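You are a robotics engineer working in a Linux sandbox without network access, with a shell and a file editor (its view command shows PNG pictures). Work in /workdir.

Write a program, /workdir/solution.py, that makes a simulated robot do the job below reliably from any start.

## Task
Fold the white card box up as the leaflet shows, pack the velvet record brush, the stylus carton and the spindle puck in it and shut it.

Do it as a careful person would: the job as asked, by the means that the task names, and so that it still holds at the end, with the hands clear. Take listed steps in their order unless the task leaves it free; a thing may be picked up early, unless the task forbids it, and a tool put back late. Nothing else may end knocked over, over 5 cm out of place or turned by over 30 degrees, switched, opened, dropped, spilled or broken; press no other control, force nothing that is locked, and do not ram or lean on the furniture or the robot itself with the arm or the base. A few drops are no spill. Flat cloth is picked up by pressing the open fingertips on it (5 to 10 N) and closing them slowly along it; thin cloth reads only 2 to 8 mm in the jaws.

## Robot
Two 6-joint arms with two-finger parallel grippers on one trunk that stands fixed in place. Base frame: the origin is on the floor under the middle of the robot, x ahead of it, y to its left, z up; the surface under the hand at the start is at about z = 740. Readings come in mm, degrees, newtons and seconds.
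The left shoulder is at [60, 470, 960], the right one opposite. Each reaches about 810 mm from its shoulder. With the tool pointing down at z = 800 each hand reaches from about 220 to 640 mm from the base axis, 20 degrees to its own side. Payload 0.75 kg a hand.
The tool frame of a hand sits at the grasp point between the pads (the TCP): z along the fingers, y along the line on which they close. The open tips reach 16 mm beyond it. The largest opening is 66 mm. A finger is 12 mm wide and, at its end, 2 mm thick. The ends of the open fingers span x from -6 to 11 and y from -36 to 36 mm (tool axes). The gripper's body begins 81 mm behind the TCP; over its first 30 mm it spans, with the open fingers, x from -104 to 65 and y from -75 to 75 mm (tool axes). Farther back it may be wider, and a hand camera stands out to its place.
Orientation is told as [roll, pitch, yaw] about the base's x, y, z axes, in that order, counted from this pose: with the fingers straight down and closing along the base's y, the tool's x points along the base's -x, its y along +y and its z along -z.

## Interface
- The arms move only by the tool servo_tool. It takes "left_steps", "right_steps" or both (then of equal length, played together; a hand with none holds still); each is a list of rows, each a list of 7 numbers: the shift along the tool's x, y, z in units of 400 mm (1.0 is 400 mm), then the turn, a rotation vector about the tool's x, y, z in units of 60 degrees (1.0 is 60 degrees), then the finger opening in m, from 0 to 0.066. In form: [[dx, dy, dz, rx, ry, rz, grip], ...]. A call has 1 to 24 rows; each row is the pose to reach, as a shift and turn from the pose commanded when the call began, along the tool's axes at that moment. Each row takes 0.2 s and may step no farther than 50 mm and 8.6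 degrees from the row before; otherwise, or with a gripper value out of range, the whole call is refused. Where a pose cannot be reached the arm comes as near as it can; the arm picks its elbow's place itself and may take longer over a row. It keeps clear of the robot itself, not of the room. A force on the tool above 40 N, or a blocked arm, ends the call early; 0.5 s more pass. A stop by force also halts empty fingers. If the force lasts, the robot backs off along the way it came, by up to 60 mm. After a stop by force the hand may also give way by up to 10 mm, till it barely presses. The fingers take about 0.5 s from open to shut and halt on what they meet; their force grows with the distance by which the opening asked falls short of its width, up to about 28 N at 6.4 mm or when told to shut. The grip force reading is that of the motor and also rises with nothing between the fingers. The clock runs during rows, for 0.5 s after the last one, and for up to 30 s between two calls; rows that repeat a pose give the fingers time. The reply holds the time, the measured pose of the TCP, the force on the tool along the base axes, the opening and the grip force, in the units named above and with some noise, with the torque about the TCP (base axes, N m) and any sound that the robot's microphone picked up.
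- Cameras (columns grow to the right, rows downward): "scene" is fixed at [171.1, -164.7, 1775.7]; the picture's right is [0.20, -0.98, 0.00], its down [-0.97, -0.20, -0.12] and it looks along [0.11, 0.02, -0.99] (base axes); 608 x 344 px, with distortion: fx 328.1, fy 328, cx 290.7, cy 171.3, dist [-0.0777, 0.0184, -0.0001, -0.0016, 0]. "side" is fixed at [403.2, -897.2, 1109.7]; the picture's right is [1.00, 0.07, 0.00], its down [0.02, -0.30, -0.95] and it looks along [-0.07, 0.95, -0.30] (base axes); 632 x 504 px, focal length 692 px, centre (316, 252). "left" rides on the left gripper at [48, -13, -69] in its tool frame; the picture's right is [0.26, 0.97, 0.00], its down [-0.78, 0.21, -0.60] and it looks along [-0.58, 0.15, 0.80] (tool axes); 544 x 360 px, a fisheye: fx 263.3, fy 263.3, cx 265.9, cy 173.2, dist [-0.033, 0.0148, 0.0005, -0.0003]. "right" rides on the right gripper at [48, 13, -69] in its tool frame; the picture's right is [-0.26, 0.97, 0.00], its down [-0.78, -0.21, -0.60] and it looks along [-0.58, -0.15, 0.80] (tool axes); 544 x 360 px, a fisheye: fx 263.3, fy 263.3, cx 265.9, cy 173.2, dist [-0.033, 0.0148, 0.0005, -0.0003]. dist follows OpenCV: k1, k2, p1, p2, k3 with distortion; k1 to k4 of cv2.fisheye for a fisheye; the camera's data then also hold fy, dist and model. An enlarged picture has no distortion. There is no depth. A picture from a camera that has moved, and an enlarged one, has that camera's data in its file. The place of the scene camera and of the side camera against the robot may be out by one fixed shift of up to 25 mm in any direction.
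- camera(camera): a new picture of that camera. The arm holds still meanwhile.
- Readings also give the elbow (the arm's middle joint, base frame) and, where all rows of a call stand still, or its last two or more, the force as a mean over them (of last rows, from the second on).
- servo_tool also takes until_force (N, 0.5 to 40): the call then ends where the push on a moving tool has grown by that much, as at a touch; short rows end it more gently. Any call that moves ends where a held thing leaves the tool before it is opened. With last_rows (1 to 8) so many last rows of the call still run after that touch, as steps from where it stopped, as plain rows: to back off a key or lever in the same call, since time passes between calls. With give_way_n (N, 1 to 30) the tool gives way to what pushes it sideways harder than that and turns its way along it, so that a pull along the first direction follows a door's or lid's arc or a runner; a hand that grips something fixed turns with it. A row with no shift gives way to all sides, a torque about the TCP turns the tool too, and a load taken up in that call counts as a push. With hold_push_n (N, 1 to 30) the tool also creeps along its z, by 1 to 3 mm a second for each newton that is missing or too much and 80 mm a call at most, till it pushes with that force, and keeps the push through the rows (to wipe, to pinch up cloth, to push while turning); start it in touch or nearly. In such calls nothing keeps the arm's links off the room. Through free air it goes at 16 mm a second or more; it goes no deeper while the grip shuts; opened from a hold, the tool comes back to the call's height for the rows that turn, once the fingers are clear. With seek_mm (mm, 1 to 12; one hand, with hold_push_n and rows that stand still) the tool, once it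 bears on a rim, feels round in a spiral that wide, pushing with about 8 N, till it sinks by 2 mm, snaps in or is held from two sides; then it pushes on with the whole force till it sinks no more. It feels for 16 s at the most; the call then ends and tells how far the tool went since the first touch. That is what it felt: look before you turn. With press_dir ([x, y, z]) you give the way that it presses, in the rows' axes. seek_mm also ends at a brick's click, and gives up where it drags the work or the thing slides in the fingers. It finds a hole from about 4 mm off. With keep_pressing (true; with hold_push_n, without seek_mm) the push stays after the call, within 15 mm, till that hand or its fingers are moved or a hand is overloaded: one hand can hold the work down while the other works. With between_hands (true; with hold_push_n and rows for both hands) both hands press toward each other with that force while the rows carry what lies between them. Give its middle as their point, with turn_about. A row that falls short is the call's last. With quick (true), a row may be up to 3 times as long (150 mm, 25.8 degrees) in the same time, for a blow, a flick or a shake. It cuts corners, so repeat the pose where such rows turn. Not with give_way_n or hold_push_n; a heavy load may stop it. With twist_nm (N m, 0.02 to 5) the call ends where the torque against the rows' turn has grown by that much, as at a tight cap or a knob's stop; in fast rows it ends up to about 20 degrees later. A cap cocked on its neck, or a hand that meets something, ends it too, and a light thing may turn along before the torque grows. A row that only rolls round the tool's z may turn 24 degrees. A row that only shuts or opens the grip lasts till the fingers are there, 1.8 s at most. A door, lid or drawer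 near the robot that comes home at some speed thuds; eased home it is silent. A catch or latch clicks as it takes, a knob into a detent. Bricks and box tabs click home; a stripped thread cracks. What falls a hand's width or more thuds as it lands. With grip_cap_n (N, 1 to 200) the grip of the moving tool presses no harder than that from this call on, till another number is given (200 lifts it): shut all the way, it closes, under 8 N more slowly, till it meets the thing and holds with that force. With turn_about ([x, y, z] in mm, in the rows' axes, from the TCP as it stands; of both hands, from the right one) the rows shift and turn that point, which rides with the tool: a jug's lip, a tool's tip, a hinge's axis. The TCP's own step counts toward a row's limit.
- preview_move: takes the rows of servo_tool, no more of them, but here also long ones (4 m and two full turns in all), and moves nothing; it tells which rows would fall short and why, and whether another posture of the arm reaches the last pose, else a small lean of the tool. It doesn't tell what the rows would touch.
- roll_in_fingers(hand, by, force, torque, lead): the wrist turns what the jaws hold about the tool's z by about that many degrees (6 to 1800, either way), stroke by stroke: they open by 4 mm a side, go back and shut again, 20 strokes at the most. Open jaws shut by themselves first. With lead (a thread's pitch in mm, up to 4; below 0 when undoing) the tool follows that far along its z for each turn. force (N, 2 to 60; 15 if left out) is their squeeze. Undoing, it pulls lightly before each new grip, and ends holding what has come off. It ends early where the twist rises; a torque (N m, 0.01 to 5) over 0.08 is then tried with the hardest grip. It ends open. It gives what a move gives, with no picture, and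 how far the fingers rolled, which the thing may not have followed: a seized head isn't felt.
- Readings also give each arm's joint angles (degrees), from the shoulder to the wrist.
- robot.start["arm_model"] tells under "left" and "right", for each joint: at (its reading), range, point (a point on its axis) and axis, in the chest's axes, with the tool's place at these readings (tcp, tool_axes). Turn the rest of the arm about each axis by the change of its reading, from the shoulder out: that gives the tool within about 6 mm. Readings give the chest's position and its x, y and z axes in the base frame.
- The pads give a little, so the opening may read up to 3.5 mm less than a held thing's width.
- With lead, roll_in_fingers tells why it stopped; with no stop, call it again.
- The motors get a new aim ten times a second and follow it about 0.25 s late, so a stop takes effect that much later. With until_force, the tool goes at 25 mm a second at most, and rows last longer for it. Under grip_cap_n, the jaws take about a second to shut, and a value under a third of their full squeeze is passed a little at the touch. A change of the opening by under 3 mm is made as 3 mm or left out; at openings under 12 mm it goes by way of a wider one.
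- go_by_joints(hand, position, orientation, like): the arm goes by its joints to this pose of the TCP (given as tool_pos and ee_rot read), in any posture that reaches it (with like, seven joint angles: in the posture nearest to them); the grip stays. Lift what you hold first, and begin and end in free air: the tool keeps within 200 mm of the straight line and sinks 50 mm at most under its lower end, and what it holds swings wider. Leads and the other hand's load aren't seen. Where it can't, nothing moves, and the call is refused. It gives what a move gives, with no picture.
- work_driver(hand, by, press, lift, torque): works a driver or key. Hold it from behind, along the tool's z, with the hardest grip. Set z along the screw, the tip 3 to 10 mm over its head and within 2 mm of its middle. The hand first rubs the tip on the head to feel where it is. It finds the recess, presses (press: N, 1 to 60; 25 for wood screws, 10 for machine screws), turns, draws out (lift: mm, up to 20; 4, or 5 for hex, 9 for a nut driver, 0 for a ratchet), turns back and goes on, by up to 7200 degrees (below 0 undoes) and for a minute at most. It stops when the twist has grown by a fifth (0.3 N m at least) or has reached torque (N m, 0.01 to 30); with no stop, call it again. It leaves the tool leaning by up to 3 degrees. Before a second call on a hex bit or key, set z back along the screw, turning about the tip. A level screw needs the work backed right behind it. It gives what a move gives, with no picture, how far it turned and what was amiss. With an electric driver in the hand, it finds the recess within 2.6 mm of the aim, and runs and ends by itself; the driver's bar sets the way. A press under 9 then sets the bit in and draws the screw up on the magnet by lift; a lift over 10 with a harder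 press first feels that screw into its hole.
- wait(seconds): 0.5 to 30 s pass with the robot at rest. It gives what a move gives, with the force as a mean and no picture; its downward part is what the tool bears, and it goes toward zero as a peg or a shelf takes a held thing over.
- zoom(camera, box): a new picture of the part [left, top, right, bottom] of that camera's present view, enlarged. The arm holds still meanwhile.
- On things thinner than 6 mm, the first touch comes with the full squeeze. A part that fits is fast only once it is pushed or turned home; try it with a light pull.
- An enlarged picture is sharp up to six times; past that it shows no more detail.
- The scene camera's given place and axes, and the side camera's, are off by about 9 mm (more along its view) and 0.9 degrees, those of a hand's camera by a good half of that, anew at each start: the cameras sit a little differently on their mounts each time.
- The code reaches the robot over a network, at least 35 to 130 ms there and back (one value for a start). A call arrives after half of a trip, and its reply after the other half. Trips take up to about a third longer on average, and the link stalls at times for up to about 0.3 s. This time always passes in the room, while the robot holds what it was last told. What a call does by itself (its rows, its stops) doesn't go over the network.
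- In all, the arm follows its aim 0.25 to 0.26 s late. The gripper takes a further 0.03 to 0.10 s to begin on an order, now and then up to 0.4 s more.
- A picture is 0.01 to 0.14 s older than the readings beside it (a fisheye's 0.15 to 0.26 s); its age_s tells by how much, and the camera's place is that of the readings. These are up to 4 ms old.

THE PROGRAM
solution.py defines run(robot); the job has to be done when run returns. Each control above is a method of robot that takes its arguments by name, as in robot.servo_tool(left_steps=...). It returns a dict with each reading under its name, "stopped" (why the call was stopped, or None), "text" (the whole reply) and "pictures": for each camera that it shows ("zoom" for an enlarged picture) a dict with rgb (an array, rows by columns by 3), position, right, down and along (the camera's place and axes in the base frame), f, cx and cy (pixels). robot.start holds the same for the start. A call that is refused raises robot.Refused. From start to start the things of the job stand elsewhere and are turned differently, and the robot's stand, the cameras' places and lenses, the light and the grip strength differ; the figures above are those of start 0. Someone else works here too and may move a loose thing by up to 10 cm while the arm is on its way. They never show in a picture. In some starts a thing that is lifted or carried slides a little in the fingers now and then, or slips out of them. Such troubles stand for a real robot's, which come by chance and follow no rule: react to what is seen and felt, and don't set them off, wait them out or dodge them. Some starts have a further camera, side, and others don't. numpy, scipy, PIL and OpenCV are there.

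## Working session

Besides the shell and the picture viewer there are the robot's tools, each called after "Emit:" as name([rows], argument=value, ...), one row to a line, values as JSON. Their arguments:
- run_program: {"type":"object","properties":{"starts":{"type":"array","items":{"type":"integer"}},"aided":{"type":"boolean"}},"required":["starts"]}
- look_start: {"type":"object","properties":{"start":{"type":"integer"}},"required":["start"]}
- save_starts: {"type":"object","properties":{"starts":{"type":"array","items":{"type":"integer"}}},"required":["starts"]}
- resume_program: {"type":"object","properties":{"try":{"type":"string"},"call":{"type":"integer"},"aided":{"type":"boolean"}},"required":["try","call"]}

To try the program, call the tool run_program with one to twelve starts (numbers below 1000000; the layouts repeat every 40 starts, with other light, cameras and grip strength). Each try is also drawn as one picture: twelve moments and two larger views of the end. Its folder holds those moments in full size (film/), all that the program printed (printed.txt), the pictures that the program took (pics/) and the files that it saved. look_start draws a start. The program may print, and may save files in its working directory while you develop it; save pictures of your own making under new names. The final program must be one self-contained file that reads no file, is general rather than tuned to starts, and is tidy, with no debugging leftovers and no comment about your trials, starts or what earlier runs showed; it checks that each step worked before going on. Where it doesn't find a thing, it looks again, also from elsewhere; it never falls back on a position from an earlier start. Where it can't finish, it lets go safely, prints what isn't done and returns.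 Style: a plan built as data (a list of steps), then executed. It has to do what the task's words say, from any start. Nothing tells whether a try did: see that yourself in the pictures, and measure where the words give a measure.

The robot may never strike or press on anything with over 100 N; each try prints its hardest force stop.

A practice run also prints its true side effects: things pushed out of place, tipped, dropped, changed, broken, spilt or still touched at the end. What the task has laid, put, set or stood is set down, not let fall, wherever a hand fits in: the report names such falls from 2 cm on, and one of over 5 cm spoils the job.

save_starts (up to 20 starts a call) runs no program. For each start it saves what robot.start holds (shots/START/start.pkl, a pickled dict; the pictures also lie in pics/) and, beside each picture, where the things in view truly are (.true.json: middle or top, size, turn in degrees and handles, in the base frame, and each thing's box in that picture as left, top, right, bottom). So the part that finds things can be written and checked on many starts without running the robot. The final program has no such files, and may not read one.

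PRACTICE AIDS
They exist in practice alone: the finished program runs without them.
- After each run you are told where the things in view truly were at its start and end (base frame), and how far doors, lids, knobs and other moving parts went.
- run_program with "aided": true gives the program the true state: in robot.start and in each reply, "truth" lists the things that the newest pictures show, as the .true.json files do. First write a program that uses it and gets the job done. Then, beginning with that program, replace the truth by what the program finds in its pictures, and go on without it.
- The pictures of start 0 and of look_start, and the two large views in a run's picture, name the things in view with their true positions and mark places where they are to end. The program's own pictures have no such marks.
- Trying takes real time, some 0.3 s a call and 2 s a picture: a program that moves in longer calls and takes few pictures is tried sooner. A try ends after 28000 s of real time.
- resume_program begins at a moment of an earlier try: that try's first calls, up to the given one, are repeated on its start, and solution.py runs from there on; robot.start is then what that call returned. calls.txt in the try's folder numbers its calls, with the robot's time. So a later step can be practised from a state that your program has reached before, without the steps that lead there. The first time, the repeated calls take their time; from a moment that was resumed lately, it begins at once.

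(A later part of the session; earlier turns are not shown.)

```bash
cd /workdir && cat dev/dbg.py dev/e20.py dev/off.py dev/mont.py lg.sh
```

```text
# ======== DEV ========
import builtins, pickle, json, time, io, sys, base64, zlib
np.set_printoptions(precision=1,suppress=True,linewidth=200)
def print(*a,**k):
    with open('log.txt','a') as f: builtins.print(*a,**k,file=f)
SHORT={'right side':'RS','left side':'LS','right front ear':'RFE','left front ear':'LFE','right back ear':'RBE','left back ear':'LBE','front wall':'FW','wall top':'WT','inner wall':'IW','back wall':'BW','lid':'LID','right lid wing':'RW','left lid wing':'LW','lid flap':'FL'}
LONG={'RW':'right wing','LW':'left wing','FL':'flap',**{v:k for k,v in SHORT.items() if v not in('RW','LW','FL')}}
ABBR={v:k for k,v in LONG.items()}
TRUTH={}; SHOWN={}; G=dict(job=None,t=0,rec=[],keep=True)
def tru(r):
    for t in r.get('truth',[]):
        n=t['name'].replace('white card box ','')
        if n in SHORT: TRUTH[SHORT[n]]=t['now']
        elif n=='white card box': TRUTH['box']=tuple(int(v) for v in (*t['centre'],t['yaw'],t['tilt']))
        elif 'centre' in t: TRUTH[n.split()[-1]]=tuple(int(v) for v in (*t['centre'],t['yaw'],t['tilt']))
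def news():
    new={k:v for k,v in TRUTH.items() if (max(abs(np.subtract(v,SHOWN.get(k,0)))[:3])>1 if isinstance(v,tuple) else abs(v-SHOWN.get(k,0))>.9)}
    SHOWN.update(new); return ' '.join(f'{k}={v}'.replace(' ','') for k,v in new.items())
def caller():
    f=sys._getframe(2); o=[]
    while f and f.f_code.co_name not in('run','carry_out'):
        if f.f_code.co_name not in('play','move','move_both','fly','stay','g','w','<listcomp>','dev_play'): o.append(f'{f.f_code.co_name}:{f.f_lineno}')
        f=f.f_back
    return '<'.join(o[:2])
class Counted:
    def __init__(s,robot,n=0): s.r=robot; s.n=n; s.start=robot.start; s.Refused=robot.Refused
    def __getattr__(s,k):
        if k in('r','n'): raise AttributeError(k)
        f=getattr(s.r,k)
        def g(**kw):
            out=f(**kw); s.n+=1; tru(out); G['t']=out.get('time_s',G['t'])
            for key in out:
                if key=='heard' or 'out of reach' in key or (key=='stopped' and out[key]): print('!!',key,str(out[key])[:200])
            return out
        return g
_play=Arms.play
def dev_play(s,paths,*a,**k):
    try: _play(s,paths,*a,**k)
    finally:
        F=G['job'].box.frame
        for h in paths:
            m=s[h]; n=m.now(m.aim); print(f"  {s.robot.n} {caller()} {h[0]}",F.local(n.point),'e',F.axes.T@(n.point-m.aim.point),'F',(F.axes.T@m.force).round().astype(int),f'o{m.opening}/{m.squeeze}',news())
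Arms.play=dev_play
_match=Job.match
def dev_match(s,views,ranges,searches,*a):
    if G['keep']: G['rec'].append(dict(n=s.robot.n,state=s.tracker.state.copy(),doubt=s.tracker.doubt.copy(),views=[(v.camera,v.lens,v.q) for v in views],args=(ranges,searches,*a),truth=dict(TRUTH)))
    ok=_match(s,views,ranges,searches,*a); b=s.box; T=s.tracker
    o=f"* {s.robot.n} {caller()} {'+'.join(v.camera[0] for v in views)} {'ok' if ok else 'FAIL'} {G['fit']} at {b.place}"
    if 'box' in TRUTH: o+=f" d{b.place-np.array(TRUTH['box'])[[0,1,3]]}"
    for n in CREASES:
        t=TRUTH.get(ABBR[n],b.angle[n])
        if n in ranges or abs(t-b.angle[n])>2: o+=f" {ABBR[n]}={b.angle[n]:.0f}({t-b.angle[n]:+.0f}~{T.spread(n)[0]:.1f})"
    print(o); return ok
Job.match=dev_match
_fit=Tracker.fit
def dev_fit(s,*a):
    p,ok=_fit(s,*a); G['fit']=f'{ok.sum()}/{len(ok)}'; return p,ok
Tracker.fit=dev_fit
class Pk(pickle.Pickler):
    def persistent_id(s,o):
        if isinstance(o,Counted): return 'robot'
        n=getattr(o,'__name__',None)
        if isinstance(n,str) and globals().get(n) is o: return n
def checkpoint(job,name):
    b=io.BytesIO(); room=job.room
    if room: room.chart.rgb=room.chart.points=room.chart.pale=room.chart.seen=room.chart.clear=None; room.gap=room.gap.round()
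    Pk(b).dump((job,dict(TRUTH))); open(f'cp_{name}.pkl','wb').write(pickle.dumps(dict(n=job.robot.n,z=zlib.compress(b.getvalue()))))
    print(f"== checkpoint {name} call {job.robot.n} t={G['t']}")
def start(robot):
    tru(robot.start)
    if STATE is None: job=Job(Counted(robot))
    else:
        st=pickle.loads(base64.b64decode(STATE)); r=Counted(robot,st['n'])
        class Un(pickle.Unpickler):
            def persistent_load(s,k): return r if k=='robot' else globals()[k]
        job,t=Un(io.BytesIO(zlib.decompress(st['z']))).load(); TRUTH.update(t); tru(robot.start); news()
    G['job']=job; return job
def dump(): pickle.dump(G['rec'],open('rec.pkl','wb'))
def run(robot):
    job=start(robot)
    try:
        job.recover(); survey(job); calibrate(job,6); survey(job)
        for h in HANDS: print(h,job.tracker.state[Tracker.SLOT[h]].round(2).tolist(),job.tracker.spread(h).round(2).tolist())
        print('room',job.room.near,job.room.right); checkpoint(job,'cal')
    finally: dump()
# offline helpers
import glob,pickle,json,time,sys
for f in sorted(glob.glob('src/*.py')): exec(open(f).read())
np.set_printoptions(precision=2,suppress=True,linewidth=200)
def overlay(T,view,box=None,scale=2,win=3):
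    box=box or T.box; r=Rims(view,box); o=cv2.resize(np.clip(view.rgb,0,255).astype(np.uint8)[:,:,::-1],None,fx=scale,fy=scale)
    off,found=view.nearest_edges(r.pixels,r.normals,win)
    for p,d,f in zip(r.pixels,off,found): cv2.circle(o,tuple(map(int,(p+.5)*scale)),1,(0,200,0) if f and abs(d)<1.3 else (0,0,255),-1)
    return o
def grid(I,cols,out='pics/a.png'):
    H=max(i.shape[0] for i in I); W=max(i.shape[1] for i in I); I=[cv2.copyMakeBorder(i,0,H-i.shape[0],0,W-i.shape[1],0) for i in I]
    while len(I)%cols: I.append(I[0]*0)
    cv2.imwrite(out,np.vstack([np.hstack(I[k:k+cols]) for k in range(0,len(I),cols)]))
def qof(r,h): return Arm(h,r).q
def loadpic(f):
    d=json.load(open(f+'.json')); d=d.get('camera',d) if isinstance(d.get('camera'),dict) else d
    d['rgb']=cv2.imread(f+'.png')[:,:,::-1].copy(); return d
def q_from_cam(h,pic):
    s=1 if h=='left' else -1
    M=Rotation.from_matrix(np.array([[s*.256,-.7756,-.577],[.9667,s*.2054,s*.153],[0,-.5968,.8024]])).as_matrix()
    R=np.array([pic[k] for k in('right','down','along')]).T@M.T; R=Rotation.from_matrix(R).as_matrix()
    return inverse(h,np.array(pic['position'])-R@[47.8,-s*12.8,-69.2],R)
import cv2,numpy as np,glob,sys
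def mont(fs,cols=3,w=520,out='pics/a.png',gam=.8):
    I=[]
    for f in fs:
        i=cv2.imread(f); i=cv2.resize(i,(w,int(i.shape[0]*w/i.shape[1])),interpolation=cv2.INTER_AREA); i=(255*(i/255.)**gam).astype(np.uint8)
        cv2.putText(i,f.split('/')[-1][:-4],(4,14),0,.5,(0,255,255),1); I.append(i)
    H=max(i.shape[0] for i in I); I=[cv2.copyMakeBorder(i,0,H-i.shape[0],0,0,0) for i in I]
    while len(I)%cols: I.append(I[0]*0)
    cv2.imwrite(out,np.vstack([np.hstack(I[k:k+cols]) for k in range(0,len(I),cols)]))
if __name__=='__main__':
    d=sorted(glob.glob('runs/'+sys.argv[1]+'*'))[-1] if sys.argv[1]!='last' else sorted(glob.glob('runs/*'))[-1]
    fs=[f for f in sorted(glob.glob(d+'/'+sys.argv[2]+'.png')) if '/000_' not in f]
    if len(sys.argv)>3: fs=eval('fs['+sys.argv[3]+']') if ':' in sys.argv[3] else [fs[int(k)] for k in sys.argv[3].split(',')]
    cols=int(sys.argv[4]) if len(sys.argv)>4 else 3
    mont(fs,min(cols,len(fs)),int(sys.argv[5]) if len(sys.argv)>5 else 480); print(d,len(fs))
def plot(panels,out='pics/a.png',W=330,H=300):
    """panels: list of (title,[(x,y),...])"""
    I=[]; cols=[(0,0,255),(0,150,0),(255,0,0),(0,150,200),(200,0,200),(100,100,100)]
    for t,S in panels:
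        im=np.full((H,W,3),255,np.uint8); X=np.concatenate([s[0] for s in S]); Y=np.concatenate([s[1] for s in S])
        x0,x1,y0,y1=X.min(),X.max()+1e-9,Y.min(),Y.max()+1e-9
        f=lambda x,y:(int(15+(x-x0)/(x1-x0)*(W-30)),int(H-15-(y-y0)/(y1-y0)*(H-45)))
        cv2.line(im,f(0,y0),f(0,y1),(200,200,200)); cv2.line(im,f(x0,0),f(x1,0),(200,200,200))
        for k,(x,y) in enumerate(S):
            P=[f(a,b) for a,b in zip(x,y)]; cv2.polylines(im,[np.array(P)],False,cols[k%6],1,cv2.LINE_AA)
            for p in P: cv2.circle(im,p,2,cols[k%6],-1)
        cv2.putText(im,f'{t} x {x0:.1f}..{x1:.1f} y {y0:.1f}..{y1:.1f}',(4,14),0,.45,(0,0,0),1); I.append(im)
    cv2.imwrite(out,np.hstack(I))
#!/bin/bash
cd /workdir; cat $(ls -d runs/* | tail -${1:-1} | head -1)/log.txt
```

```bash
cd /workdir && cat dev/sk.py
```

```text
def across(H,u,z,roll,span,lean=0,flip=1,finger=-1,v=0,**k):
    """hand straddling crease H; finger -1 inner, +1 outer; z from the crease axis"""
    R=H.axes@Ry(-roll)@Rx(lean)@Rz(-90*flip)@DOWN
    corner=float(np.clip(-R[2,0]*30,-1,1))
    return Aim(H(u,v,z),R,span,finger*flip,corner,**k)
def edge_in_hand(L,th,d,roll):
    e=np.array([L*cosd(th)+d,L*sind(th)-1.5])
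    return e@[cosd(roll),sind(roll)],e@[-sind(roll),cosd(roll)]
def stuck(L,th0,d,roll0,roll):
    h=edge_in_hand(L,th0,d,roll0)[1]
    th=roll+np.degrees(np.arcsin(np.clip((h+d*sind(roll)+1.5*cosd(roll))/L,-1,1)))
    return th,edge_in_hand(L,th,d,roll)[0]+1.5*sind(th-roll)-0.07*max(h,0)
def span_for(L,th,d,roll):
    if th-roll<90:
        w,h=edge_in_hand(L,th,d,roll); return w+1.5*sind(th-roll)-0.07*max(h,0)
    return (1.5+d*sind(th)+1.5*cosd(th))/sind(th-roll)
def stroke(A,h,H,name,th0,roll,goal=None,dmax=40,press=20,v=0,L=None,**k):
    a=A[h]; L=L or PANELS[name].length; P0=(0,0,-press); P=H.axes@[-2,0,-press]; r0=-2.7 if th0<8 else 0
    d=min(66-L*cosd(th0)-1.5*sind(th0)-(4.5 if th0<8 else 3.5),dmax)
    G=lambda *x,**kk: across(H,*x,v=v,**k,**kk); N=[ABBR[name]]
    A.move(h,G(-d,12,r0,66),G(-d,6,r0,66),step=20); A.settle(h)
    A.move(h,G(-d,1.5,r0,66),G(-d,1.5,r0,66,push=P0),step=3); show(A,h,'press',H); a.adopt()
    u,v,z=H.local(a.aim.point); d=-u; w=stuck(L,th0,d,r0,r0)[1]
    cap,short=(10,8) if th0<8 else (7,5)
    A.move(h,G(u,z,r0,w,grip=w-short,push=P),grip_cap_n=cap,rest=3); show(A,h,'closed',H,N)
    rolls=np.arange(r0,roll+.01,(roll-r0)/np.ceil((roll-r0)/3))[1:]
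    path=[]
    for r in rolls:
        th,w=stuck(L,th0,d,r0,r); path.append(G(u,z+1.2*sind(r),r,w,grip=w-short,push=P-Z*cap*sind(r)*.7))
    z+=1.2*sind(roll); ok=A.move(h,*path,grip_cap_n=cap,rest=3); show(A,h,f'rolled {th:.0f} w {w:.0f}',H,N)
    if goal and ok:
        w1=span_for(L,goal,d,roll)
        A.move(h,*[G(u,z,roll,x,grip=x-4,push=P) for x in np.linspace(w,w1,int((w-w1)/4)+2)[1:]],grip_cap_n=16,rest=3); show(A,h,f'shut w {w1:.0f}',H,N)
        A.stay(h,10); show(A,h,f'dwell',H,N); w=w1
    if ok: A.move(h,*[G(u,z,roll,x,push=P0) for x in np.linspace(w,66,int((66-w)/6)+2)[1:]],G(u,z,roll,66),G(u,z+4,roll-6,66),G(u+2,z+8,0,66),grip_cap_n=200)
    else: A.move(h,a.aim.moved(Z*5,span=66,grip=66),G(u+2,z+8,0,66),grip_cap_n=200)
    show(A,h,'let go',H,N); a.bias[:]=0
def fold(A,h,box,name,goal,**k):
    truebox(A,box); H=box.crease(name); L=PANELS[name].length
    A.swing_to(h,across(H,-8,95,0,66,**k))
    for n in range(5):
        th0=max(TRUTH.get(ABBR[name],0),0)
        last=th0>=30
        stroke(A,h,H,name,th0,28 if th0<8 else 45,goal if last else None,**k)
        truebox(A,box); H=box.crease(name); print('  box',box.frame.origin[:2],round(turn_of(box.frame.axes)[2],1))
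        if last: break
    A.move(h,across(H,-33,15,0,66,**k),across(H,-33,95,0,66,**k)); show(A,h,'rest',H,[ABBR[name]])
def drag(A,h,p,q):
    holdat(A,h,p,-45,0,14); a=A[h].aim; A.move(h,a.moved(q-p,push=unit(q-p)*6-Z*14),step=5); show(A,h,'dragged'); unhold(A,h)
def shift_item(A,h,name,to):
    t=TRUTH[name]; c=np.array([*t['centre'][:2],TABLE+4]); yaw=wrap(t['yaw'],180) if 'puck' not in name else 0
    a=Aim(c,Rz(yaw)@DOWN,60); A.swing_to(h,a.moved(Z*90)); A.move(h,a.moved(Z*25)); A.settle(h); A.move(h,a,step=8)
    A.move(h,a.moved(0,grip=0),grip_cap_n=7,rest=6); show(A,h,'grip'); b=replace(a,point=np.array([*to,TABLE+4]),grip=0)
    A.move(h,a.moved(Z*12,grip=0),b.moved(Z*12),b,step=15); A.move(h,b.moved(0,grip=60),b.moved(0,grip=60),b.moved(Z*90,grip=60),grip_cap_n=200)
def ear(A,h,box,sx,sy,goal=152,lean=20,z=14):
    name=('right' if sx>0 else 'left')+(' back' if sy>0 else ' front')+' ear'; N=[ABBR[name],'RS' if sx>0 else 'LS']; B=box.frame
    R=B.axes@Rx(-sy*lean)@Rz(90*sy)@DOWN
    G=lambda x,y,w,z=z: Aim(B(sx*x,sy*y,z),R,w,sx*sy,1)
    O=lambda x,y,w,z=z: Aim(B(sx*x,sy*y,z),R,w,-sx*sy,1)
    arc=lambda p,r=44: (89-r*sind(p)+1.5*cosd(p),78.2+r*cosd(p)+1.5*sind(p))
    A.swing_to(h,O(108,120,45,85)); A.move(h,O(108,120,45),step=15); A.settle(h,1.5); show(A,h,'beside',B,N)
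    A.move(h,*[O(*arc(p),45) for p in(0,20,40)],step=8); show(A,h,'a',B,N)
    A.move(h,*[O(*arc(p),45) for p in(60,80,103)],step=8); show(A,h,'b',B,N)
    x,y=arc(103)
    A.move(h,O(x+5,y,10),G(x-5,86,10),G(x-3,88,40),G(x-1,88,66),step=8); show(A,h,'c',B,N)
    A.move(h,*[G(*arc(p),66) for p in(100,120)],step=8); show(A,h,'d',B,N)
    w=1.5+40*np.tan(np.radians(180-goal))+1.7
    A.move(h,G(53,48,48),G(57,42,36),G(88.5-w,38,w),step=4,rest=6,grip_cap_n=10); show(A,h,f'squeezed {w:.0f}',B,N)
    A.move(h,G(53,48,52),G(47,65,66),G(47,98,66),G(47,105,66,85),step=10); show(A,h,'done',B,N)
def ear2(A,h,box,sx,sy,goal=152,lean=20,z=14,r=38):
    name=('right' if sx>0 else 'left')+(' back' if sy>0 else ' front')+' ear'; N=[ABBR[name],'RS' if sx>0 else 'LS']; B=box.frame
    R=B.axes@Rx(-sy*lean)@Rz(90*sy)@DOWN
    G=lambda x,y,w,z=z: Aim(B(sx*x,sy*y,z),R,w,sx*sy,1)
    arc=lambda p: (89-r*sind(p)+1.5*cosd(p),78.2+r*cosd(p)+1.5*sind(p))
    A.swing_to(h,G(60,135,66,85)); A.move(h,G(60,130,66),step=15); A.settle(h,1.5); show(A,h,'beside',B,N)
    for p in (60,80,100,120,135):
        A.move(h,G(*arc(p),66),step=8); show(A,h,f'p{p}',B,N)
    x,y=arc(goal); x0,y0=arc(135)
    A.move(h,G(x0,y0,50),G(x0,y0,36),step=4); show(A,h,'near',B,N)
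    A.move(h,G(x,y,89.5-x),step=4,rest=6,grip_cap_n=10); show(A,h,f'squeezed {89.5-x:.0f}',B,N)
    A.move(h,G(x0,y0,45),G(*arc(120),66),step=10); show(A,h,'back',B,N)
    A.move(h,G(*arc(100),66),G(*arc(75),66),step=10); show(A,h,'back2',B,N)
    A.move(h,G(52,105,66,85),step=20); show(A,h,'done',B,N)
def holdR(A,h,p,R,f=16):
    a=Aim(p,R,0,0,float(np.clip(-R[2,0]*30,-1,1)))
    A.swing_to(h,a.moved(Z*110)); A.move(h,a.moved(Z*10)); A.settle(h); A.move(h,a,a.moved(0,push=(0,0,-f)),step=3); show(A,h,'hold'); A[h].adopt()
def chainpt(B,fw,s,r,off=-1.5,share=.45):
    b=Box(B); b.angle.update({'front wall':fw,'wall top':s*share,'inner wall':s*(1-share)})
    return b.panel('inner wall')(r,0,off)
def raise_front(A,h,box,s0):
    B=box.frame; N=['FW','WT','IW','RS','LS','RFE','LFE']
    def P(fw,s,lean,span=0,m=10,share=.3):
        R=B.axes@Rx(lean)@DOWN; face=90+25-lean
        if fw+s<face: p=chainpt(B,fw,s,52,share=share)+B.axes@np.array([0,cosd(face),-sind(face)])*m
        else: p=chainpt(B,fw,s,52-m,share=share)
        return Aim(p-B.axes@Y*1.3+B.axes@X*0,R,span,1,0)
    a=P(0,s0,40); a.point[2]=max(a.point[2],TABLE+3)
    A.swing_to(h,a.moved(-B.axes@Y*25+Z*70)); A.move(h,a.moved(-B.axes@Y*12+Z*3)); A.settle(h); show(A,h,'before',B,N)
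    A.move(h,a,step=4); show(A,h,'touch',B,N)
    for fw,s,lean in ((3,s0+12,40),(15,s0+17,35),(30,s0+20,28),(50,40,18),(70,48,8),(90,58,0)):
        A.move(h,P(fw,s,lean),step=8); show(A,h,f'{fw},{s:.0f}',B,N)
    checkpoint(A,'up')
def roll_over(A,h,box):
    B=box.frame; N=['FW','WT','IW','RS','LS','RFE','LFE']; R=B.axes@DOWN
    def Q(s,gap,r=40,**k):
        p=chainpt(B,90,s,r,share=.5); y=B.local(p)[1]
        return Aim(p,R,min(y+83.1+gap,66),1,0,**k)
    a=Q(62,15); A.move(h,*[replace(a,span=w) for w in np.linspace(0,a.span,10)[1:]]); show(A,h,'open',B,N)
    for s,gap in ((75,12),(90,10),(105,8),(120,5),(135,2),(150,0),(165,0),(175,0)):
        A.move(h,Q(s,gap),step=5,rest=2); show(A,h,f'{s}',B,N)
    A.move(h,Q(180,0,grip=0),rest=5); show(A,h,'squeeze',B,N)
    A.move(h,Q(180,0).moved(B.axes@Y*12,span=34),rest=3); show(A,h,'open',B,N)
    A.move(h,A[h].aim.moved(Z*90)); show(A,h,'up',B,N)
def finish(A,h,H,name,th0,goal=158,roll=45,d=44,press=20,hard=20,times=3,cap=20,v=0,**k):
    a=A[h]; L=PANELS[name].length; P0=(0,0,-press); P=H.axes@[-2,0,-press]
    d=min(66-L*cosd(th0)-1.5*sind(th0)-4,d)
    G=lambda *x,**kk: across(H,*x,v=v,**k,**kk); N=[ABBR[name]]
    A.move(h,G(-d,70,0,66),G(-d,6,0,66),step=15); A.settle(h)
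    A.move(h,G(-d,1.5,0,66),G(-d,1.5,0,66,push=P0),step=3); show(A,h,'press',H,N); a.adopt()
    u,v,z=H.local(a.aim.point); d=-u; z+=1.2*sind(roll)
    A.move(h,G(u,z,roll,66,push=P),swing=4); show(A,h,'rolled',H,N)
    w0=span_for(L,136,d,roll); w1=span_for(L,goal,d,roll)
    A.move(h,*[G(u,z,roll,x,push=P) for x in np.linspace(66,w0,8)[1:]],rest=2); show(A,h,f'shut w {w0:.0f}',H,N)
    for k_ in range(times):
        if goal>136: A.move(h,G(u,z,roll,w1,push=H.axes@[-4,0,-hard]),rest=2,grip_cap_n=cap); show(A,h,f'shut w {w1:.0f}',H,N)
        A.take(A.robot.wait(seconds=10)); show(A,h,f'dwell',H,N)
    A.move(h,*[G(u,z,roll,x,push=P0) for x in np.linspace(w1,66,int((66-w1)/6)+2)[1:]],G(u,z,roll,66),G(u,z+4,roll-6,66),G(u+2,z+8,0,66),G(u+6,z+80,0,66))
    show(A,h,'let go',H,N); a.bias[:]=0
def raise_front(A,h,box,s0):
    B=box.frame; N=['FW','WT','IW','RS','LS','RFE','LFE']
    def P(fw,s,lean,span=0,m=10,share=.3):
        R=B.axes@Rx(lean)@DOWN; face=90+25-lean
        if fw+s<face: p=chainpt(B,fw,s,52,share=share)+B.axes@np.array([0,cosd(face),-sind(face)])*m
        else: p=chainpt(B,fw,s,52-m,share=share)
        return Aim(p-B.axes@Y*1.3,R,span,1,0)
    a=P(0,s0,40); a.point[2]=max(a.point[2],TABLE+3)
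    A.swing_to(h,a.moved(-B.axes@Y*25+Z*70)); A.move(h,a.moved(-B.axes@Y*12+Z*3)); A.settle(h); show(A,h,'before',B,N)
    A.move(h,a,*[P(fw,s,lean) for fw,s,lean in ((3,s0+12,40),(15,s0+17,35),(30,s0+20,28),(50,40,18),(70,45,8),(84,48,0))],step=6)
    show(A,h,'raised',B,N); checkpoint(A,'up')
def roll_over(A,h,box):
    B=box.frame; N=['FW','WT','IW','RS','LS','RFE','LFE']; R=B.axes@DOWN
    G=lambda y,z,w,**k: Aim(B(0,y,z),R,w,1,0,**k)
    y,z=B.local(A[h].aim.point)[1:]
    A.move(h,*[G(y,z,w) for w in np.linspace(0,50,10)[1:]]); show(A,h,'open',B,N)
    for y,z in ((-50,82),(-46,74),(-44,66),(-44,60)):
        A.move(h,G(y,z,50),step=4); show(A,h,f'{y},{z}',B,N)
    return G,N
def shift_item(A,h,name,to):
    t=TRUTH[name]; c=np.array([*t['centre'][:2],TABLE+4]); yaw=wrap(t['yaw'],180) if 'puck' not in name else 0
    a=Aim(c,Rz(yaw)@DOWN,60); A.swing_to(h,a.moved(Z*90)); A.move(h,a.moved(Z*25)); A.settle(h); A.move(h,a,step=8)
    A.move(h,a.moved(0,grip=0),grip_cap_n=7,rest=6); show(A,h,'grip'); b=replace(a,point=np.array([*to,TABLE+4]),grip=0)
    A.move(h,a.moved(Z*32,grip=0),b.moved(Z*32),b,step=15); A.move(h,b.moved(0,grip=60),b.moved(0,grip=60),b.moved(Z*90,grip=60),grip_cap_n=200)
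def ear(A,h,box,sx,sy,goal=158,lean=20,z=11,r=38):
    name=('right' if sx>0 else 'left')+(' back' if sy>0 else ' front')+' ear'; N=[ABBR[name],'RS' if sx>0 else 'LS']; B=box.frame
    R=B.axes@Rx(-sy*lean)@Rz(90*sy)@DOWN
    G=lambda x,y,w,z=z: Aim(B(sx*x,sy*y,z),R,w,sx*sy,1)
    O=lambda x,y,w,z=z: Aim(B(sx*x,sy*y,z),R,w,-sx*sy,1)
    arc=lambda p,r=r: (87-r*sind(p)+1.5*cosd(p),78.2+r*cosd(p)+1.5*sind(p))
    A.swing_to(h,O(126,112,66,85)); A.move(h,O(126,112,66),step=15); show(A,h,'beside',B,N)
    A.move(h,*[O(*arc(p),66) for p in(-25,0,20,40,60,80,95)],step=8); show(A,h,'pass1',B,N)
    A.move(h,*[O(*arc(p),66) for p in(70,45,25)],O(85,125,66),O(85,138,66),step=12); show(A,h,'free',B,N)
    A.move(h,G(60,138,66),step=12); A.settle(h,1.5)
    A.move(h,*[G(*arc(p),66) for p in (50,70,90,110,125)],step=8); show(A,h,f'pass2',B,N)
    x,y=arc(goal); x0,y0=arc(125)
    A.move(h,*[G(x0,y0,w) for w in np.linspace(66,90-x0,5)[1:]]); show(A,h,'near',B,N)
    A.move(h,*[G(*arc(p),88.5-arc(p)[0]) for p in np.linspace(125,goal,5)[1:]],step=4,rest=10,grip_cap_n=10); show(A,h,f'squeezed {88.5-x:.0f}',B,N)
    A.move(h,*[G(*arc(p),90-arc(p)[0]) for p in (145,130,115,100)],G(*arc(85),66),G(*arc(70),66),step=10); show(A,h,'back',B,N)
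    A.move(h,G(52,105,66,85),step=20); show(A,h,'done',B,N)
def roll_over(A,h,box,fw=89):
    B=box.frame; N=['FW','WT','IW','RS','LS','RFE','LFE']; R=B.axes@DOWN
    G=lambda y,z,w,**k: Aim(B(0,y,z),R,w,1,0,**k)
    y,z=B.local(A[h].aim.point)[1:]
    A.move(h,*[G(y,z,w) for w in np.linspace(0,50,10)[1:]]); show(A,h,'open',B,N)
    for y,z,w in ((-54,84,50),(-49,74,48),(-46,64,44),(-46,54,41),(-48,44,38),(-52,35,33),(-57,27,27),(-63,21,21),(-69,18,15),(-73,17,11)):
        A.move(h,G(y,z,w),step=4,rest=2); show(A,h,f'{y},{z}',B,N)
    A.move(h,G(-73.5,17,9.6,grip=0),rest=5,grip_cap_n=200); show(A,h,'squeeze',B,N)
    A.move(h,G(-62,17,34),rest=3); show(A,h,'open',B,N)
    A.move(h,A[h].aim.moved(Z*90)); show(A,h,'up',B,N)
def roll_over(A,h,box,fw=89):
    B=box.frame; N=['FW','WT','IW','RS','LS','RFE','LFE']; R=B.axes@DOWN
    G=lambda y,z,w,**k: Aim(B(0,y,z),R,w,1,0,**k)
    y,z=B.local(A[h].aim.point)[1:]
    A.move(h,*[G(y,z,w) for w in np.linspace(0,56,10)[1:]]); show(A,h,'open',B,N)
    for y,z,w,s in ((-52,84,56,50),(-46,74,56,65),(-42,64,56,80),(-41,54,56,95),(-42,44,52,110),(-46,35,42,125),(-52,27,33,140),(-59,21,25,152),(-67,18,17,165),(-72,17,12,175)):
        A.move(h,G(y,z,w,push=B.axes@[0,cosd(s)*4*(s<120),-4*sind(s)]),step=4,rest=2); show(A,h,f'{y},{z}',B,N)
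    A.move(h,G(-73.5,17,9.6,grip=0),rest=5,grip_cap_n=200); show(A,h,'squeeze',B,N)
    A.move(h,G(-62,17,34),rest=3); show(A,h,'open',B,N)
    A.move(h,A[h].aim.moved(Z*90)); show(A,h,'up',B,N)
def roll_over(A,h,box,fw=89):
    B=box.frame; N=['FW','WT','IW']; R=B.axes@DOWN
    G=lambda y,z,w,lean=0,f=1,**k: Aim(B(0,y,z),B.axes@Rx(lean)@DOWN,w,f,0,**k)
    y,z=B.local(A[h].aim.point)[1:]
    A.move(h,*[G(y,z,w) for w in np.linspace(0,56,10)[1:]]); show(A,h,'open',B,N)
    A.move(h,*[G(y,z,w,push=B.axes@[0,cosd(s)*3*(s<120),-3*sind(s)]) for y,z,w,s in ((-52,84,56,50),(-46,74,56,65),(-42,64,56,80),(-41,54,56,95),(-42,44,52,110),(-46,33,42,125),(-51,24,34,140))],step=4); show(A,h,'down',B,N)
    A.move(h,G(-56,17,28,-2),G(-62,14,21,-6),step=4); show(A,h,'down',B,N); checkpoint(A,'down')
    A.move(h,G(-83.3,15,17,-6,-1,grip=0),rest=3,grip_cap_n=200); show(A,h,'squeeze',B,N)
    for k in range(3):
        for lean in (6,-6):
            A.move(h,G(-83.3,15,A[h].opening,lean,-1,grip=0),swing=3,rest=2); show(A,h,f'rock {lean}',B,N)
    A.move(h,G(-90,15,30,0,-1),rest=3); show(A,h,'open',B,N)
    A.move(h,A[h].aim.moved(Z*90)); show(A,h,'up',B,N)
def lidpt(B,b,l,r,off=-1.5,x=0):
    bx=Box(B); bx.angle.update({'back wall':b,'lid':l}); return bx.panel('lid')(r,-x,off)
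def sweep1(A,box,lean=48):
    h='left'; B=box.frame; N=['BW','LID','FL']; R=B.axes@Rx(-lean)@DOWN; face=115-lean
    def P(b,l,m):
        if b+l<face: p=lidpt(B,b,l,154)-B.axes@np.array([0,cosd(face),sind(face)])*m+B.axes@Y*1.5
        else: p=lidpt(B,b,l,154-m)
        return Aim(p,R,0,-1,0)
    a=Aim(B(0,304,5),R,0,-1,0)
    A.swing_to(h,a.moved(B.axes@Y*20+Z*70)); A.move(h,a.moved(B.axes@Y*10)); A.settle(h); show(A,h,'before',B,N)
    A.move(h,a,Aim(B(0,293,5),R,0,-1,0),step=4); show(A,h,'touch',B,N)
    for b,l,m in ((5,4,8),(10,8,15),(18,13,25),(28,18,30),(40,27,35),(55,35,50),(70,42,60),(85,48,70),(92,55,70)):
        A.move(h,P(b,l,m),step=8); show(A,h,f'{b},{l}',B,N)
    A.stay(h,10); show(A,h,'dwell',B,N)
    A.move(h,*[P(b,l,m) for b,l,m in ((80,46,70),(60,35,70),(45,26,70),(40,20,70))],step=15); show(A,h,'back',B,N)
    A.move(h,A[h].aim.moved(B.axes@Y*50+Z*50)); show(A,h,'free',B,N)
def sweep1(A,box,lean=48):
    h='left'; B=box.frame; N=['BW','LID','FL']; R=B.axes@Rx(-lean)@DOWN; face=115-lean
    def P(b,l,m):
        if b+l<face: p=lidpt(B,b,l,154)-B.axes@np.array([0,cosd(face),sind(face)])*m+B.axes@Y*1.5
        else: p=lidpt(B,b,l,154-m)
        return Aim(p,R,0,-1,0)
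    a=Aim(B(0,304,4),R,0,-1,0)
    A.swing_to(h,a.moved(B.axes@Y*20+Z*70)); A.move(h,a.moved(B.axes@Y*10)); A.settle(h); show(A,h,'before',B,N)
    A.move(h,a,Aim(B(0,292,4),R,0,-1,0),step=4); show(A,h,'touch',B,N)
    A.move(h,*[P(0,l,0) for l in (5,10,20,30,42)],P(6,48,0),step=8); show(A,h,'pass1',B,N)
    A.move(h,P(0,42,0),P(0,30,0),P(0,20,0),P(0,20,0).moved(B.axes@Y*14),step=10); show(A,h,'off',B,N)
    l0=TRUTH['LID']; b0=TRUTH['BW']
    a=P(b0,l0,25); a.point[2]=max(a.point[2],TABLE+5); A.move(h,a.moved(B.axes@Y*14),a,step=8); show(A,h,'under',B,N)
    for b,l,m in ((8,22,25),(18,25,25),(30,28,24),(45,32,23),(60,37,22),(72,40,21)):
        A.move(h,P(b,l,m),step=8); show(A,h,f'{b},{l}',B,N)
    A.stay(h,10); show(A,h,'dwell',B,N)
    A.move(h,*[P(b,l,m) for b,l,m in ((60,33,20),(45,24,20),(33,14,20))],step=15); show(A,h,'back',B,N)
    A.move(h,A[h].aim.moved(B.axes@Y*50)); show(A,h,'free',B,N)

def flappt(B,al,f,r,b=90):
    bx=Box(B); bx.angle.update({'back wall':b,'lid':180-b-al,'flap':f}); return bx.panel('flap')(r,0,-1.5)
def lower_lid(A,box,lean=42):
    h='left'; B=box.frame; N=['BW','LID','FL','RW','LW']; R=B.axes@Rx(-lean)@DOWN; face=115-lean
    def P(b,l,r,span=66):
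        if b+l<face: p=lidpt(B,b,l,154)-B.axes@np.array([0,cosd(face),sind(face)])*(154-r)+B.axes@Y*1.5
        else: p=lidpt(B,b,l,r)+B.axes@Y*1.2
        return Aim(p,R,span,-1,0)
    hook(A,B)
    b0,l0=TRUTH['BW'],TRUTH['LID']; a=P(b0,l0,130)
    A.swing_to(h,a.moved(B.axes@Y*50+Z*10)); A.move(h,a,step=10); show(A,h,'touch',B,N)
    for b,l,r in ((55,25,130),(68,32,130),(68,32,90),(68,32,50),(80,33,50),(91,36,50)):
        A.move(h,P(b,l,r),step=8); show(A,h,f'{b},{l},{r}',B,N)
    A.move(h,P(91,48,50),step=5); show(A,h,'48',B,N)
    a=A['right'].aim; A.move('right',a.moved(0,push=(0,0,0)),a.moved(Z*8-B.axes@Y*10,push=(0,0,0)),a.moved(Z*20-B.axes@Y*55,push=(0,0,0)))
    for l in (56,62,67):
        A.move(h,P(91,l,50),step=4); show(A,h,f'{l}',B,N)
    A.move(h,P(91,67,50,62),step=4); show(A,h,'backed',B,N)
def tuck(A,box,lean=42):
    h='right'; B=box.frame; N=['BW','LID','FL']; R=B.axes@Rx(35)@DOWN; RL=B.axes@Rx(-lean)@DOWN
    F=lambda al,f,r=27: Aim(flappt(B,al,f,r)-B.axes@Y*1.2,R,0,1,0)
    def P(al):
        p=lidpt(B,90,90-al,50)+B.axes@Y*1.2; return Aim(p,RL,(83.1-B.local(p)[1])/cosd(lean),-1,0)
    a=F(23,55); A.move(h,a.moved(-B.axes@Y*25+Z*5)); A.settle(h); A.move(h,a,step=5); show(A,h,'touch',B,N)
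    for al,f in ((24,70),(24,85),(23,100),(21,110),(17,109),(13,104)):
        A.move(h,F(al,f),step=4); show(A,h,f'{al},{f}',B,N)
    A.move('left',P(12),step=4); show(A,'left','follow',B,N); checkpoint(A,'in')
    A.move(h,A[h].aim.moved(-B.axes@Y*15+Z*2),step=4); show(A,h,'off',B,N)
    for al in (8,4,0,-3):
        A.move('left',P(al),step=4); show(A,'left',f'{al}',B,N)
    A.move(h,A[h].aim.moved(-B.axes@Y*30+Z*40))
    A.move('left',A['left'].aim.moved(Z*4,span=66),step=2); show(A,'left','eased',B,N)
    A.move('left',A['left'].aim.moved(Z*60+B.axes@Y*40),step=5); show(A,'left','free',B,N)
    A.take(A.robot.wait(seconds=10)); show(A,'left','later',B,N)

def hook(A,B,f=12):
    h='right'; a=Aim(B(0,-76,56.3),B.axes@Rx(48)@DOWN,14,1,0)
    A.swing_to(h,a.moved(Z*70-B.axes@Y*20)); A.move(h,a.moved(Z*6-B.axes@Y*2)); A.settle(h); A.move(h,a,a.moved(0,push=(0,0,-f)),step=3); show(A,h,'hook',B); A[h].adopt()
def unhook(A,B):
    a=A['right'].aim; A.move('right',a.moved(0,push=(0,0,0)),a.moved(Z*8-B.axes@Y*10,push=(0,0,0)),a.moved(Z*20-B.axes@Y*55,push=(0,0,0)))
def ear3(A,h,box,sx,sy,goal=168,lean=20,z=11,r=38):
    name=('right' if sx>0 else 'left')+(' back' if sy>0 else ' front')+' ear'; N=[ABBR[name],'RS' if sx>0 else 'LS']; B=box.frame
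    R=B.axes@Rx(-sy*lean)@Rz(90*sy)@DOWN
    G=lambda x,y,w,z=z: Aim(B(sx*x,sy*y,z),R,w,sx*sy,1)
    arc=lambda p,r=r: (87-r*sind(p)+1.5*cosd(p),78.2+r*cosd(p)+1.5*sind(p))
    A.swing_to(h,G(50,100,66,85)); A.move(h,G(50,98,66),step=12); A.settle(h,1.5)
    A.move(h,*[G(*arc(p),66) for p in (90,110,125)],step=8); show(A,h,f'pass2',B,N)
    x,y=arc(goal); x0,y0=arc(125)
    A.move(h,*[G(x0,y0,w) for w in np.linspace(66,90-x0,5)[1:]]); show(A,h,'near',B,N)
    A.move(h,*[G(*arc(p),88.5-arc(p)[0]) for p in np.linspace(125,goal,6)[1:]],step=4,rest=10,grip_cap_n=14); show(A,h,f'squeezed {88.5-x:.0f}',B,N)
    A.move(h,*[G(*arc(p),90-arc(p)[0]) for p in (145,130,115,100)],G(*arc(85),66),G(*arc(70),66),step=10); show(A,h,'back',B,N)
    A.move(h,G(52,105,66,85),step=20); show(A,h,'done',B,N)
def sweep1(A,box,lean=48):
    h='left'; B=box.frame; N=['BW','LID']; R=B.axes@Rx(-lean)@DOWN; face=115-lean
    def P(b,l,r):
        if b+l<face: p=lidpt(B,b,l,154)-B.axes@np.array([0,cosd(face),sind(face)])*(154-r)+B.axes@Y*1.5
        else: p=lidpt(B,b,l,r)+B.axes@Y*1.2
        p[2]=max(p[2],TABLE+4); return Aim(p,R,0,-1,0)
    a=Aim(B(0,304,4),R,0,-1,0)
    A.swing_to(h,a.moved(B.axes@Y*20+Z*70)); A.move(h,a.moved(B.axes@Y*10)); A.settle(h)
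    A.move(h,a,Aim(B(0,292,4),R,0,-1,0),step=4)
    A.move(h,*[P(0,l,154) for l in (5,10,20,30,42)],P(6,48,154),step=8); show(A,h,'pass1',B,N)
    A.move(h,P(0,42,154),P(0,30,154),P(0,20,154),P(0,20,154).moved(B.axes@Y*14),step=10); show(A,h,'off',B,N)
    a=P(TRUTH['BW'],TRUTH['LID'],127); A.move(h,a.moved(B.axes@Y*14),a,step=8)
    A.move(h,*[P(*x) for x in ((6,24,129),(13,30,130),(22,36,131),(34,42,132),(40,46,132))],step=10); show(A,h,'pass2',B,N)
    for x in ((38,48,80),(38,48,25),(50,44,25),(62,42,25),(76,42,25),(91,44,25)):
        A.move(h,P(*x),step=8); show(A,h,f'{x}',B,N)
    A.stay(h,10); show(A,h,'dwell',B,N)
    A.move(h,*[P(*x) for x in ((75,35,25),(60,30,25),(47,25,25))],step=10); show(A,h,'back',B,N)
    A.move(h,A[h].aim.moved(B.axes@Y*60+Z*10)); show(A,h,'free',B,N)
def lower_lid(A,box,lean=42):
    h='left'; B=box.frame; N=['BW','LID','FL','RW','LW']; R=B.axes@Rx(-lean)@DOWN; face=115-lean
    P=lambda b,l,r,span=66: Aim(lidpt(B,b,l,r)+B.axes@Y*1.2,R,span,-1,0)
    hook(A,B)
    b0,l0=TRUTH['BW'],TRUTH['LID']; a=P(b0,l0,45)
    A.swing_to(h,a.moved(B.axes@Y*50+Z*10)); A.move(h,a,step=10); show(A,h,'touch',B,N)
    for b,l,r in ((60,32,45),(75,39,46),(91,46,48)):
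        A.move(h,P(b,l,r),step=8); show(A,h,f'{b},{l},{r}',B,N)
    for l,r in ((52,49),(57,50)):
        A.move(h,P(91,l,r),step=4); show(A,h,f'{l}',B,N)
    unhook(A,B); show(A,h,f'unhooked',B,N)
    for l in (62,67):
        A.move(h,P(91,l,50),step=4); show(A,h,f'{l}',B,N)
    A.move(h,P(91,67,50,62),step=4); show(A,h,'backed',B,N)
def tuck(A,box,lean=42,ra=42):
    h='right'; B=box.frame; N=['BW','LID','FL']; R=B.axes@Rx(35)@DOWN; RL=B.axes@Rx(-lean)@DOWN
    F=lambda al,f,r=27: Aim(flappt(B,al,f,r)-B.axes@Y*1.2,R,0,1,0)
    def P(al,gap=2.5,f=2):
        p=lidpt(B,90,90-al,ra)+B.axes@Y*1.2; return Aim(p,RL,min((83.1+gap-B.local(p)[1])/cosd(lean),66),-1,0,push=-Z*f)
    A.move('left',P(27,6),P(22,6),step=3); show(A,'left','22',B,N)
    A.move('left',P(22)); show(A,'left','backed',B,N)
    al=180-TRUTH['BW']-TRUTH['LID']
    a=F(al,55); A.move(h,a.moved(-B.axes@Y*25+Z*5)); A.settle(h); A.move(h,a,step=5); show(A,h,'touch',B,N)
    for al,f in ((al+1,70),(al+1,85),(al,100),(21,110),(17,109),(13,104)):
        A.move(h,F(al,f),step=4); show(A,h,f'{al:.0f},{f}',B,N)
    A.move('left',P(12,8),step=4); show(A,'left','follow',B,N); checkpoint(A,'in')
    A.move(h,A[h].aim.moved(-B.axes@Y*15+Z*2),step=4); show(A,h,'off',B,N)
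    for al,f in ((8,3),(4,4),(0,6),(0,12)):
        A.move('left',P(al,8,f),step=4); show(A,'left',f'{al}',B,N)
    A.move(h,A[h].aim.moved(-B.axes@Y*30+Z*40))
    A.move('left',A['left'].aim.moved(Z*2,span=66,push=(0,0,0)),step=2); show(A,'left','eased',B,N)
    A.move('left',A['left'].aim.moved(Z*60+B.axes@Y*40),step=5); show(A,'left','free',B,N)
    A.take(A.robot.wait(seconds=10)); show(A,'left','later',B,N)
def both(A,L,R,n=None,rest=2,step=4):
    pl=A['left'].line(L,step,3); pr=A['right'].line(R,step,3); n=max(len(pl),len(pr))
    st=lambda p:[p[min(int((i+1)*len(p)/n-1e-9),len(p)-1)] for i in range(n)]+p[-1:]*rest
    return A.play({'left':st(pl),'right':st(pr)})
def tuck(A,box,span=62,zb=42,rf=30):
    h='right'; B=box.frame; N=['BW','LID','FL']; R=B.axes@Rx(35)@DOWN
    F=lambda al,f,p=0: Aim(flappt(B,al,f,rf)-B.axes@Y*1.2,R,0,1,0,push=B.axes@np.array([0,sind(f-al),-cosd(f-al)])*p)
    def P(al,py=0,pz=3):
        lean=al+np.degrees(np.arcsin(((56.1-zb)*cosd(al)-2*sind(al))/span))
        return Aim(B(0,83.3,zb),B.axes@Rx(-lean)@DOWN,span,1,0,push=B.axes@[0,-py,-pz]).seen_as(Aim(0,0,span,-1,0))
    A.move('left',P(27,1),P(21,2),step=3,swing=2); show(A,'left','21',B,N)
    A.settle('left'); show(A,'left','settled',B,N)
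    al=21
    a=F(al,55); A.move(h,a.moved(-B.axes@Y*25+Z*5)); A.settle(h); A.move(h,a,step=5); show(A,h,'touch',B,N)
    for al,f,p in ((22,70,3),(22,85,4),(22,100,5),(21,112,6),(17,110,6),(13.5,106,6)):
        both(A,[P(al,2+p,3+p*.6)],[F(al,f,p)]); show(A,h,f'{al:.0f},{f}',B,N); show(A,'left','   ',B)
    checkpoint(A,'in')
    both(A,[P(12,2,5)],[F(13.5,106,0).moved(-B.axes@Y*14+Z*2)]); show(A,h,'off',B,N)
    A.move(h,A[h].aim.moved(-B.axes@Y*30+Z*30))
    for al,f in ((8,8),(4,10),(0,10),(-3,12)):
        A.move('left',P(al,3,f),step=4,swing=2); show(A,'left',f'{al}',B,N)
    A.move('left',A['left'].aim.moved(Z*2+B.axes@Y*2,push=(0,0,0)),step=2); show(A,'left','eased',B,N)
    A.move('left',A['left'].aim.moved(Z*60+B.axes@Y*30),step=5); show(A,'left','free',B,N)
    A.take(A.robot.wait(seconds=10)); show(A,'left','later',B,N)
def lower_lid(A,box,lean=42,r=48):
    h='left'; B=box.frame; N=['BW','LID']; R=B.axes@Rx(-lean)@DOWN
    P=lambda b,l,r=r,span=60: Aim(lidpt(B,b,l,r)+B.axes@Y*1.2,R,span,-1,0)
    hook(A,B)
    b0,l0=TRUTH['BW'],TRUTH['LID']; a=P(b0,l0)
    A.swing_to(h,a.moved(B.axes@Y*50+Z*10)); A.move(h,a,step=10); show(A,h,'touch',B,N)
    A.move(h,P(60,28),P(75,32),P(89,40),P(90,48),P(90,55),step=6); show(A,h,f'55',B,N)
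    unhook(A,B); show(A,h,f'unhooked',B,N)
    A.move(h,P(90,63),step=4); show(A,h,f'63',B,N)
def tuck(A,box,zb=42,rf=30):
    h='right'; B=box.frame; N=['BW','LID','FL']; R=B.axes@Rx(35)@DOWN
    F=lambda al,f,p=0: Aim(flappt(B,al,f,rf)-B.axes@Y*1.2,R,0,1,0,push=B.axes@np.array([0,sind(f-al),-cosd(f-al)])*p)
    tip=A['left'].now(A['left'].aim).point; r=box.panel('lid').local(tip)[0]+1; x=B.local(tip)[0]; print('r',r)
    y,z=B.local(lidpt(B,90,69,r))[1:]; span=np.hypot(83.3-y-1.2,z-zb)
    def P(al,py=0,pz=2,gap=0):
        p=lidpt(B,90,90-al,r,x=x)+B.axes@Y*1.2; lean=np.degrees(np.arccos((83.3+gap-B.local(p)[1])/span))
        return Aim(p,B.axes@Rx(-lean)@DOWN,span,-1,0,push=B.axes@[0,-py,-pz])
    A.move('left',P(21),step=3,swing=2); show(A,'left','21',B,N)
    truebox(A,box); B=box.frame; al=180-TRUTH['BW']-TRUTH['LID']
    a=F(al,55); A.move(h,a.moved(-B.axes@Y*25+Z*5)); A.settle(h); A.move(h,a,step=5); show(A,h,'touch',B,N)
    for al,f,p in ((22,70,2),(22,85,3),(22,100,3.5),(21,112,4),(17,110,4),(13.5,106,4)):
        both(A,[P(al,p,2+p*.6)],[F(al,f,p)]); show(A,h,f'{al:.0f},{f}',B,N); show(A,'left','   ',B)
    checkpoint(A,'in')
    both(A,[P(12,1,5)],[F(13.5,106,0).moved(-B.axes@Y*14+Z*2)]); show(A,h,'off',B,N)
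    A.move(h,A[h].aim.moved(-B.axes@Y*30+Z*30))
    for al,f in ((8,6),(4,8),(0,10),(-3,12)):
        A.move('left',P(al,1,f,1.5),step=4,swing=2); show(A,'left',f'{al}',B,N)
    A.move('left',A['left'].aim.moved(Z*6+B.axes@Y*2,push=(0,0,0)),step=2); show(A,'left','eased',B,N)
    A.move('left',A['left'].aim.moved(Z*60+B.axes@Y*30),step=5); show(A,'left','free',B,N)
    A.take(A.robot.wait(seconds=10)); show(A,'left','later',B,N)
```

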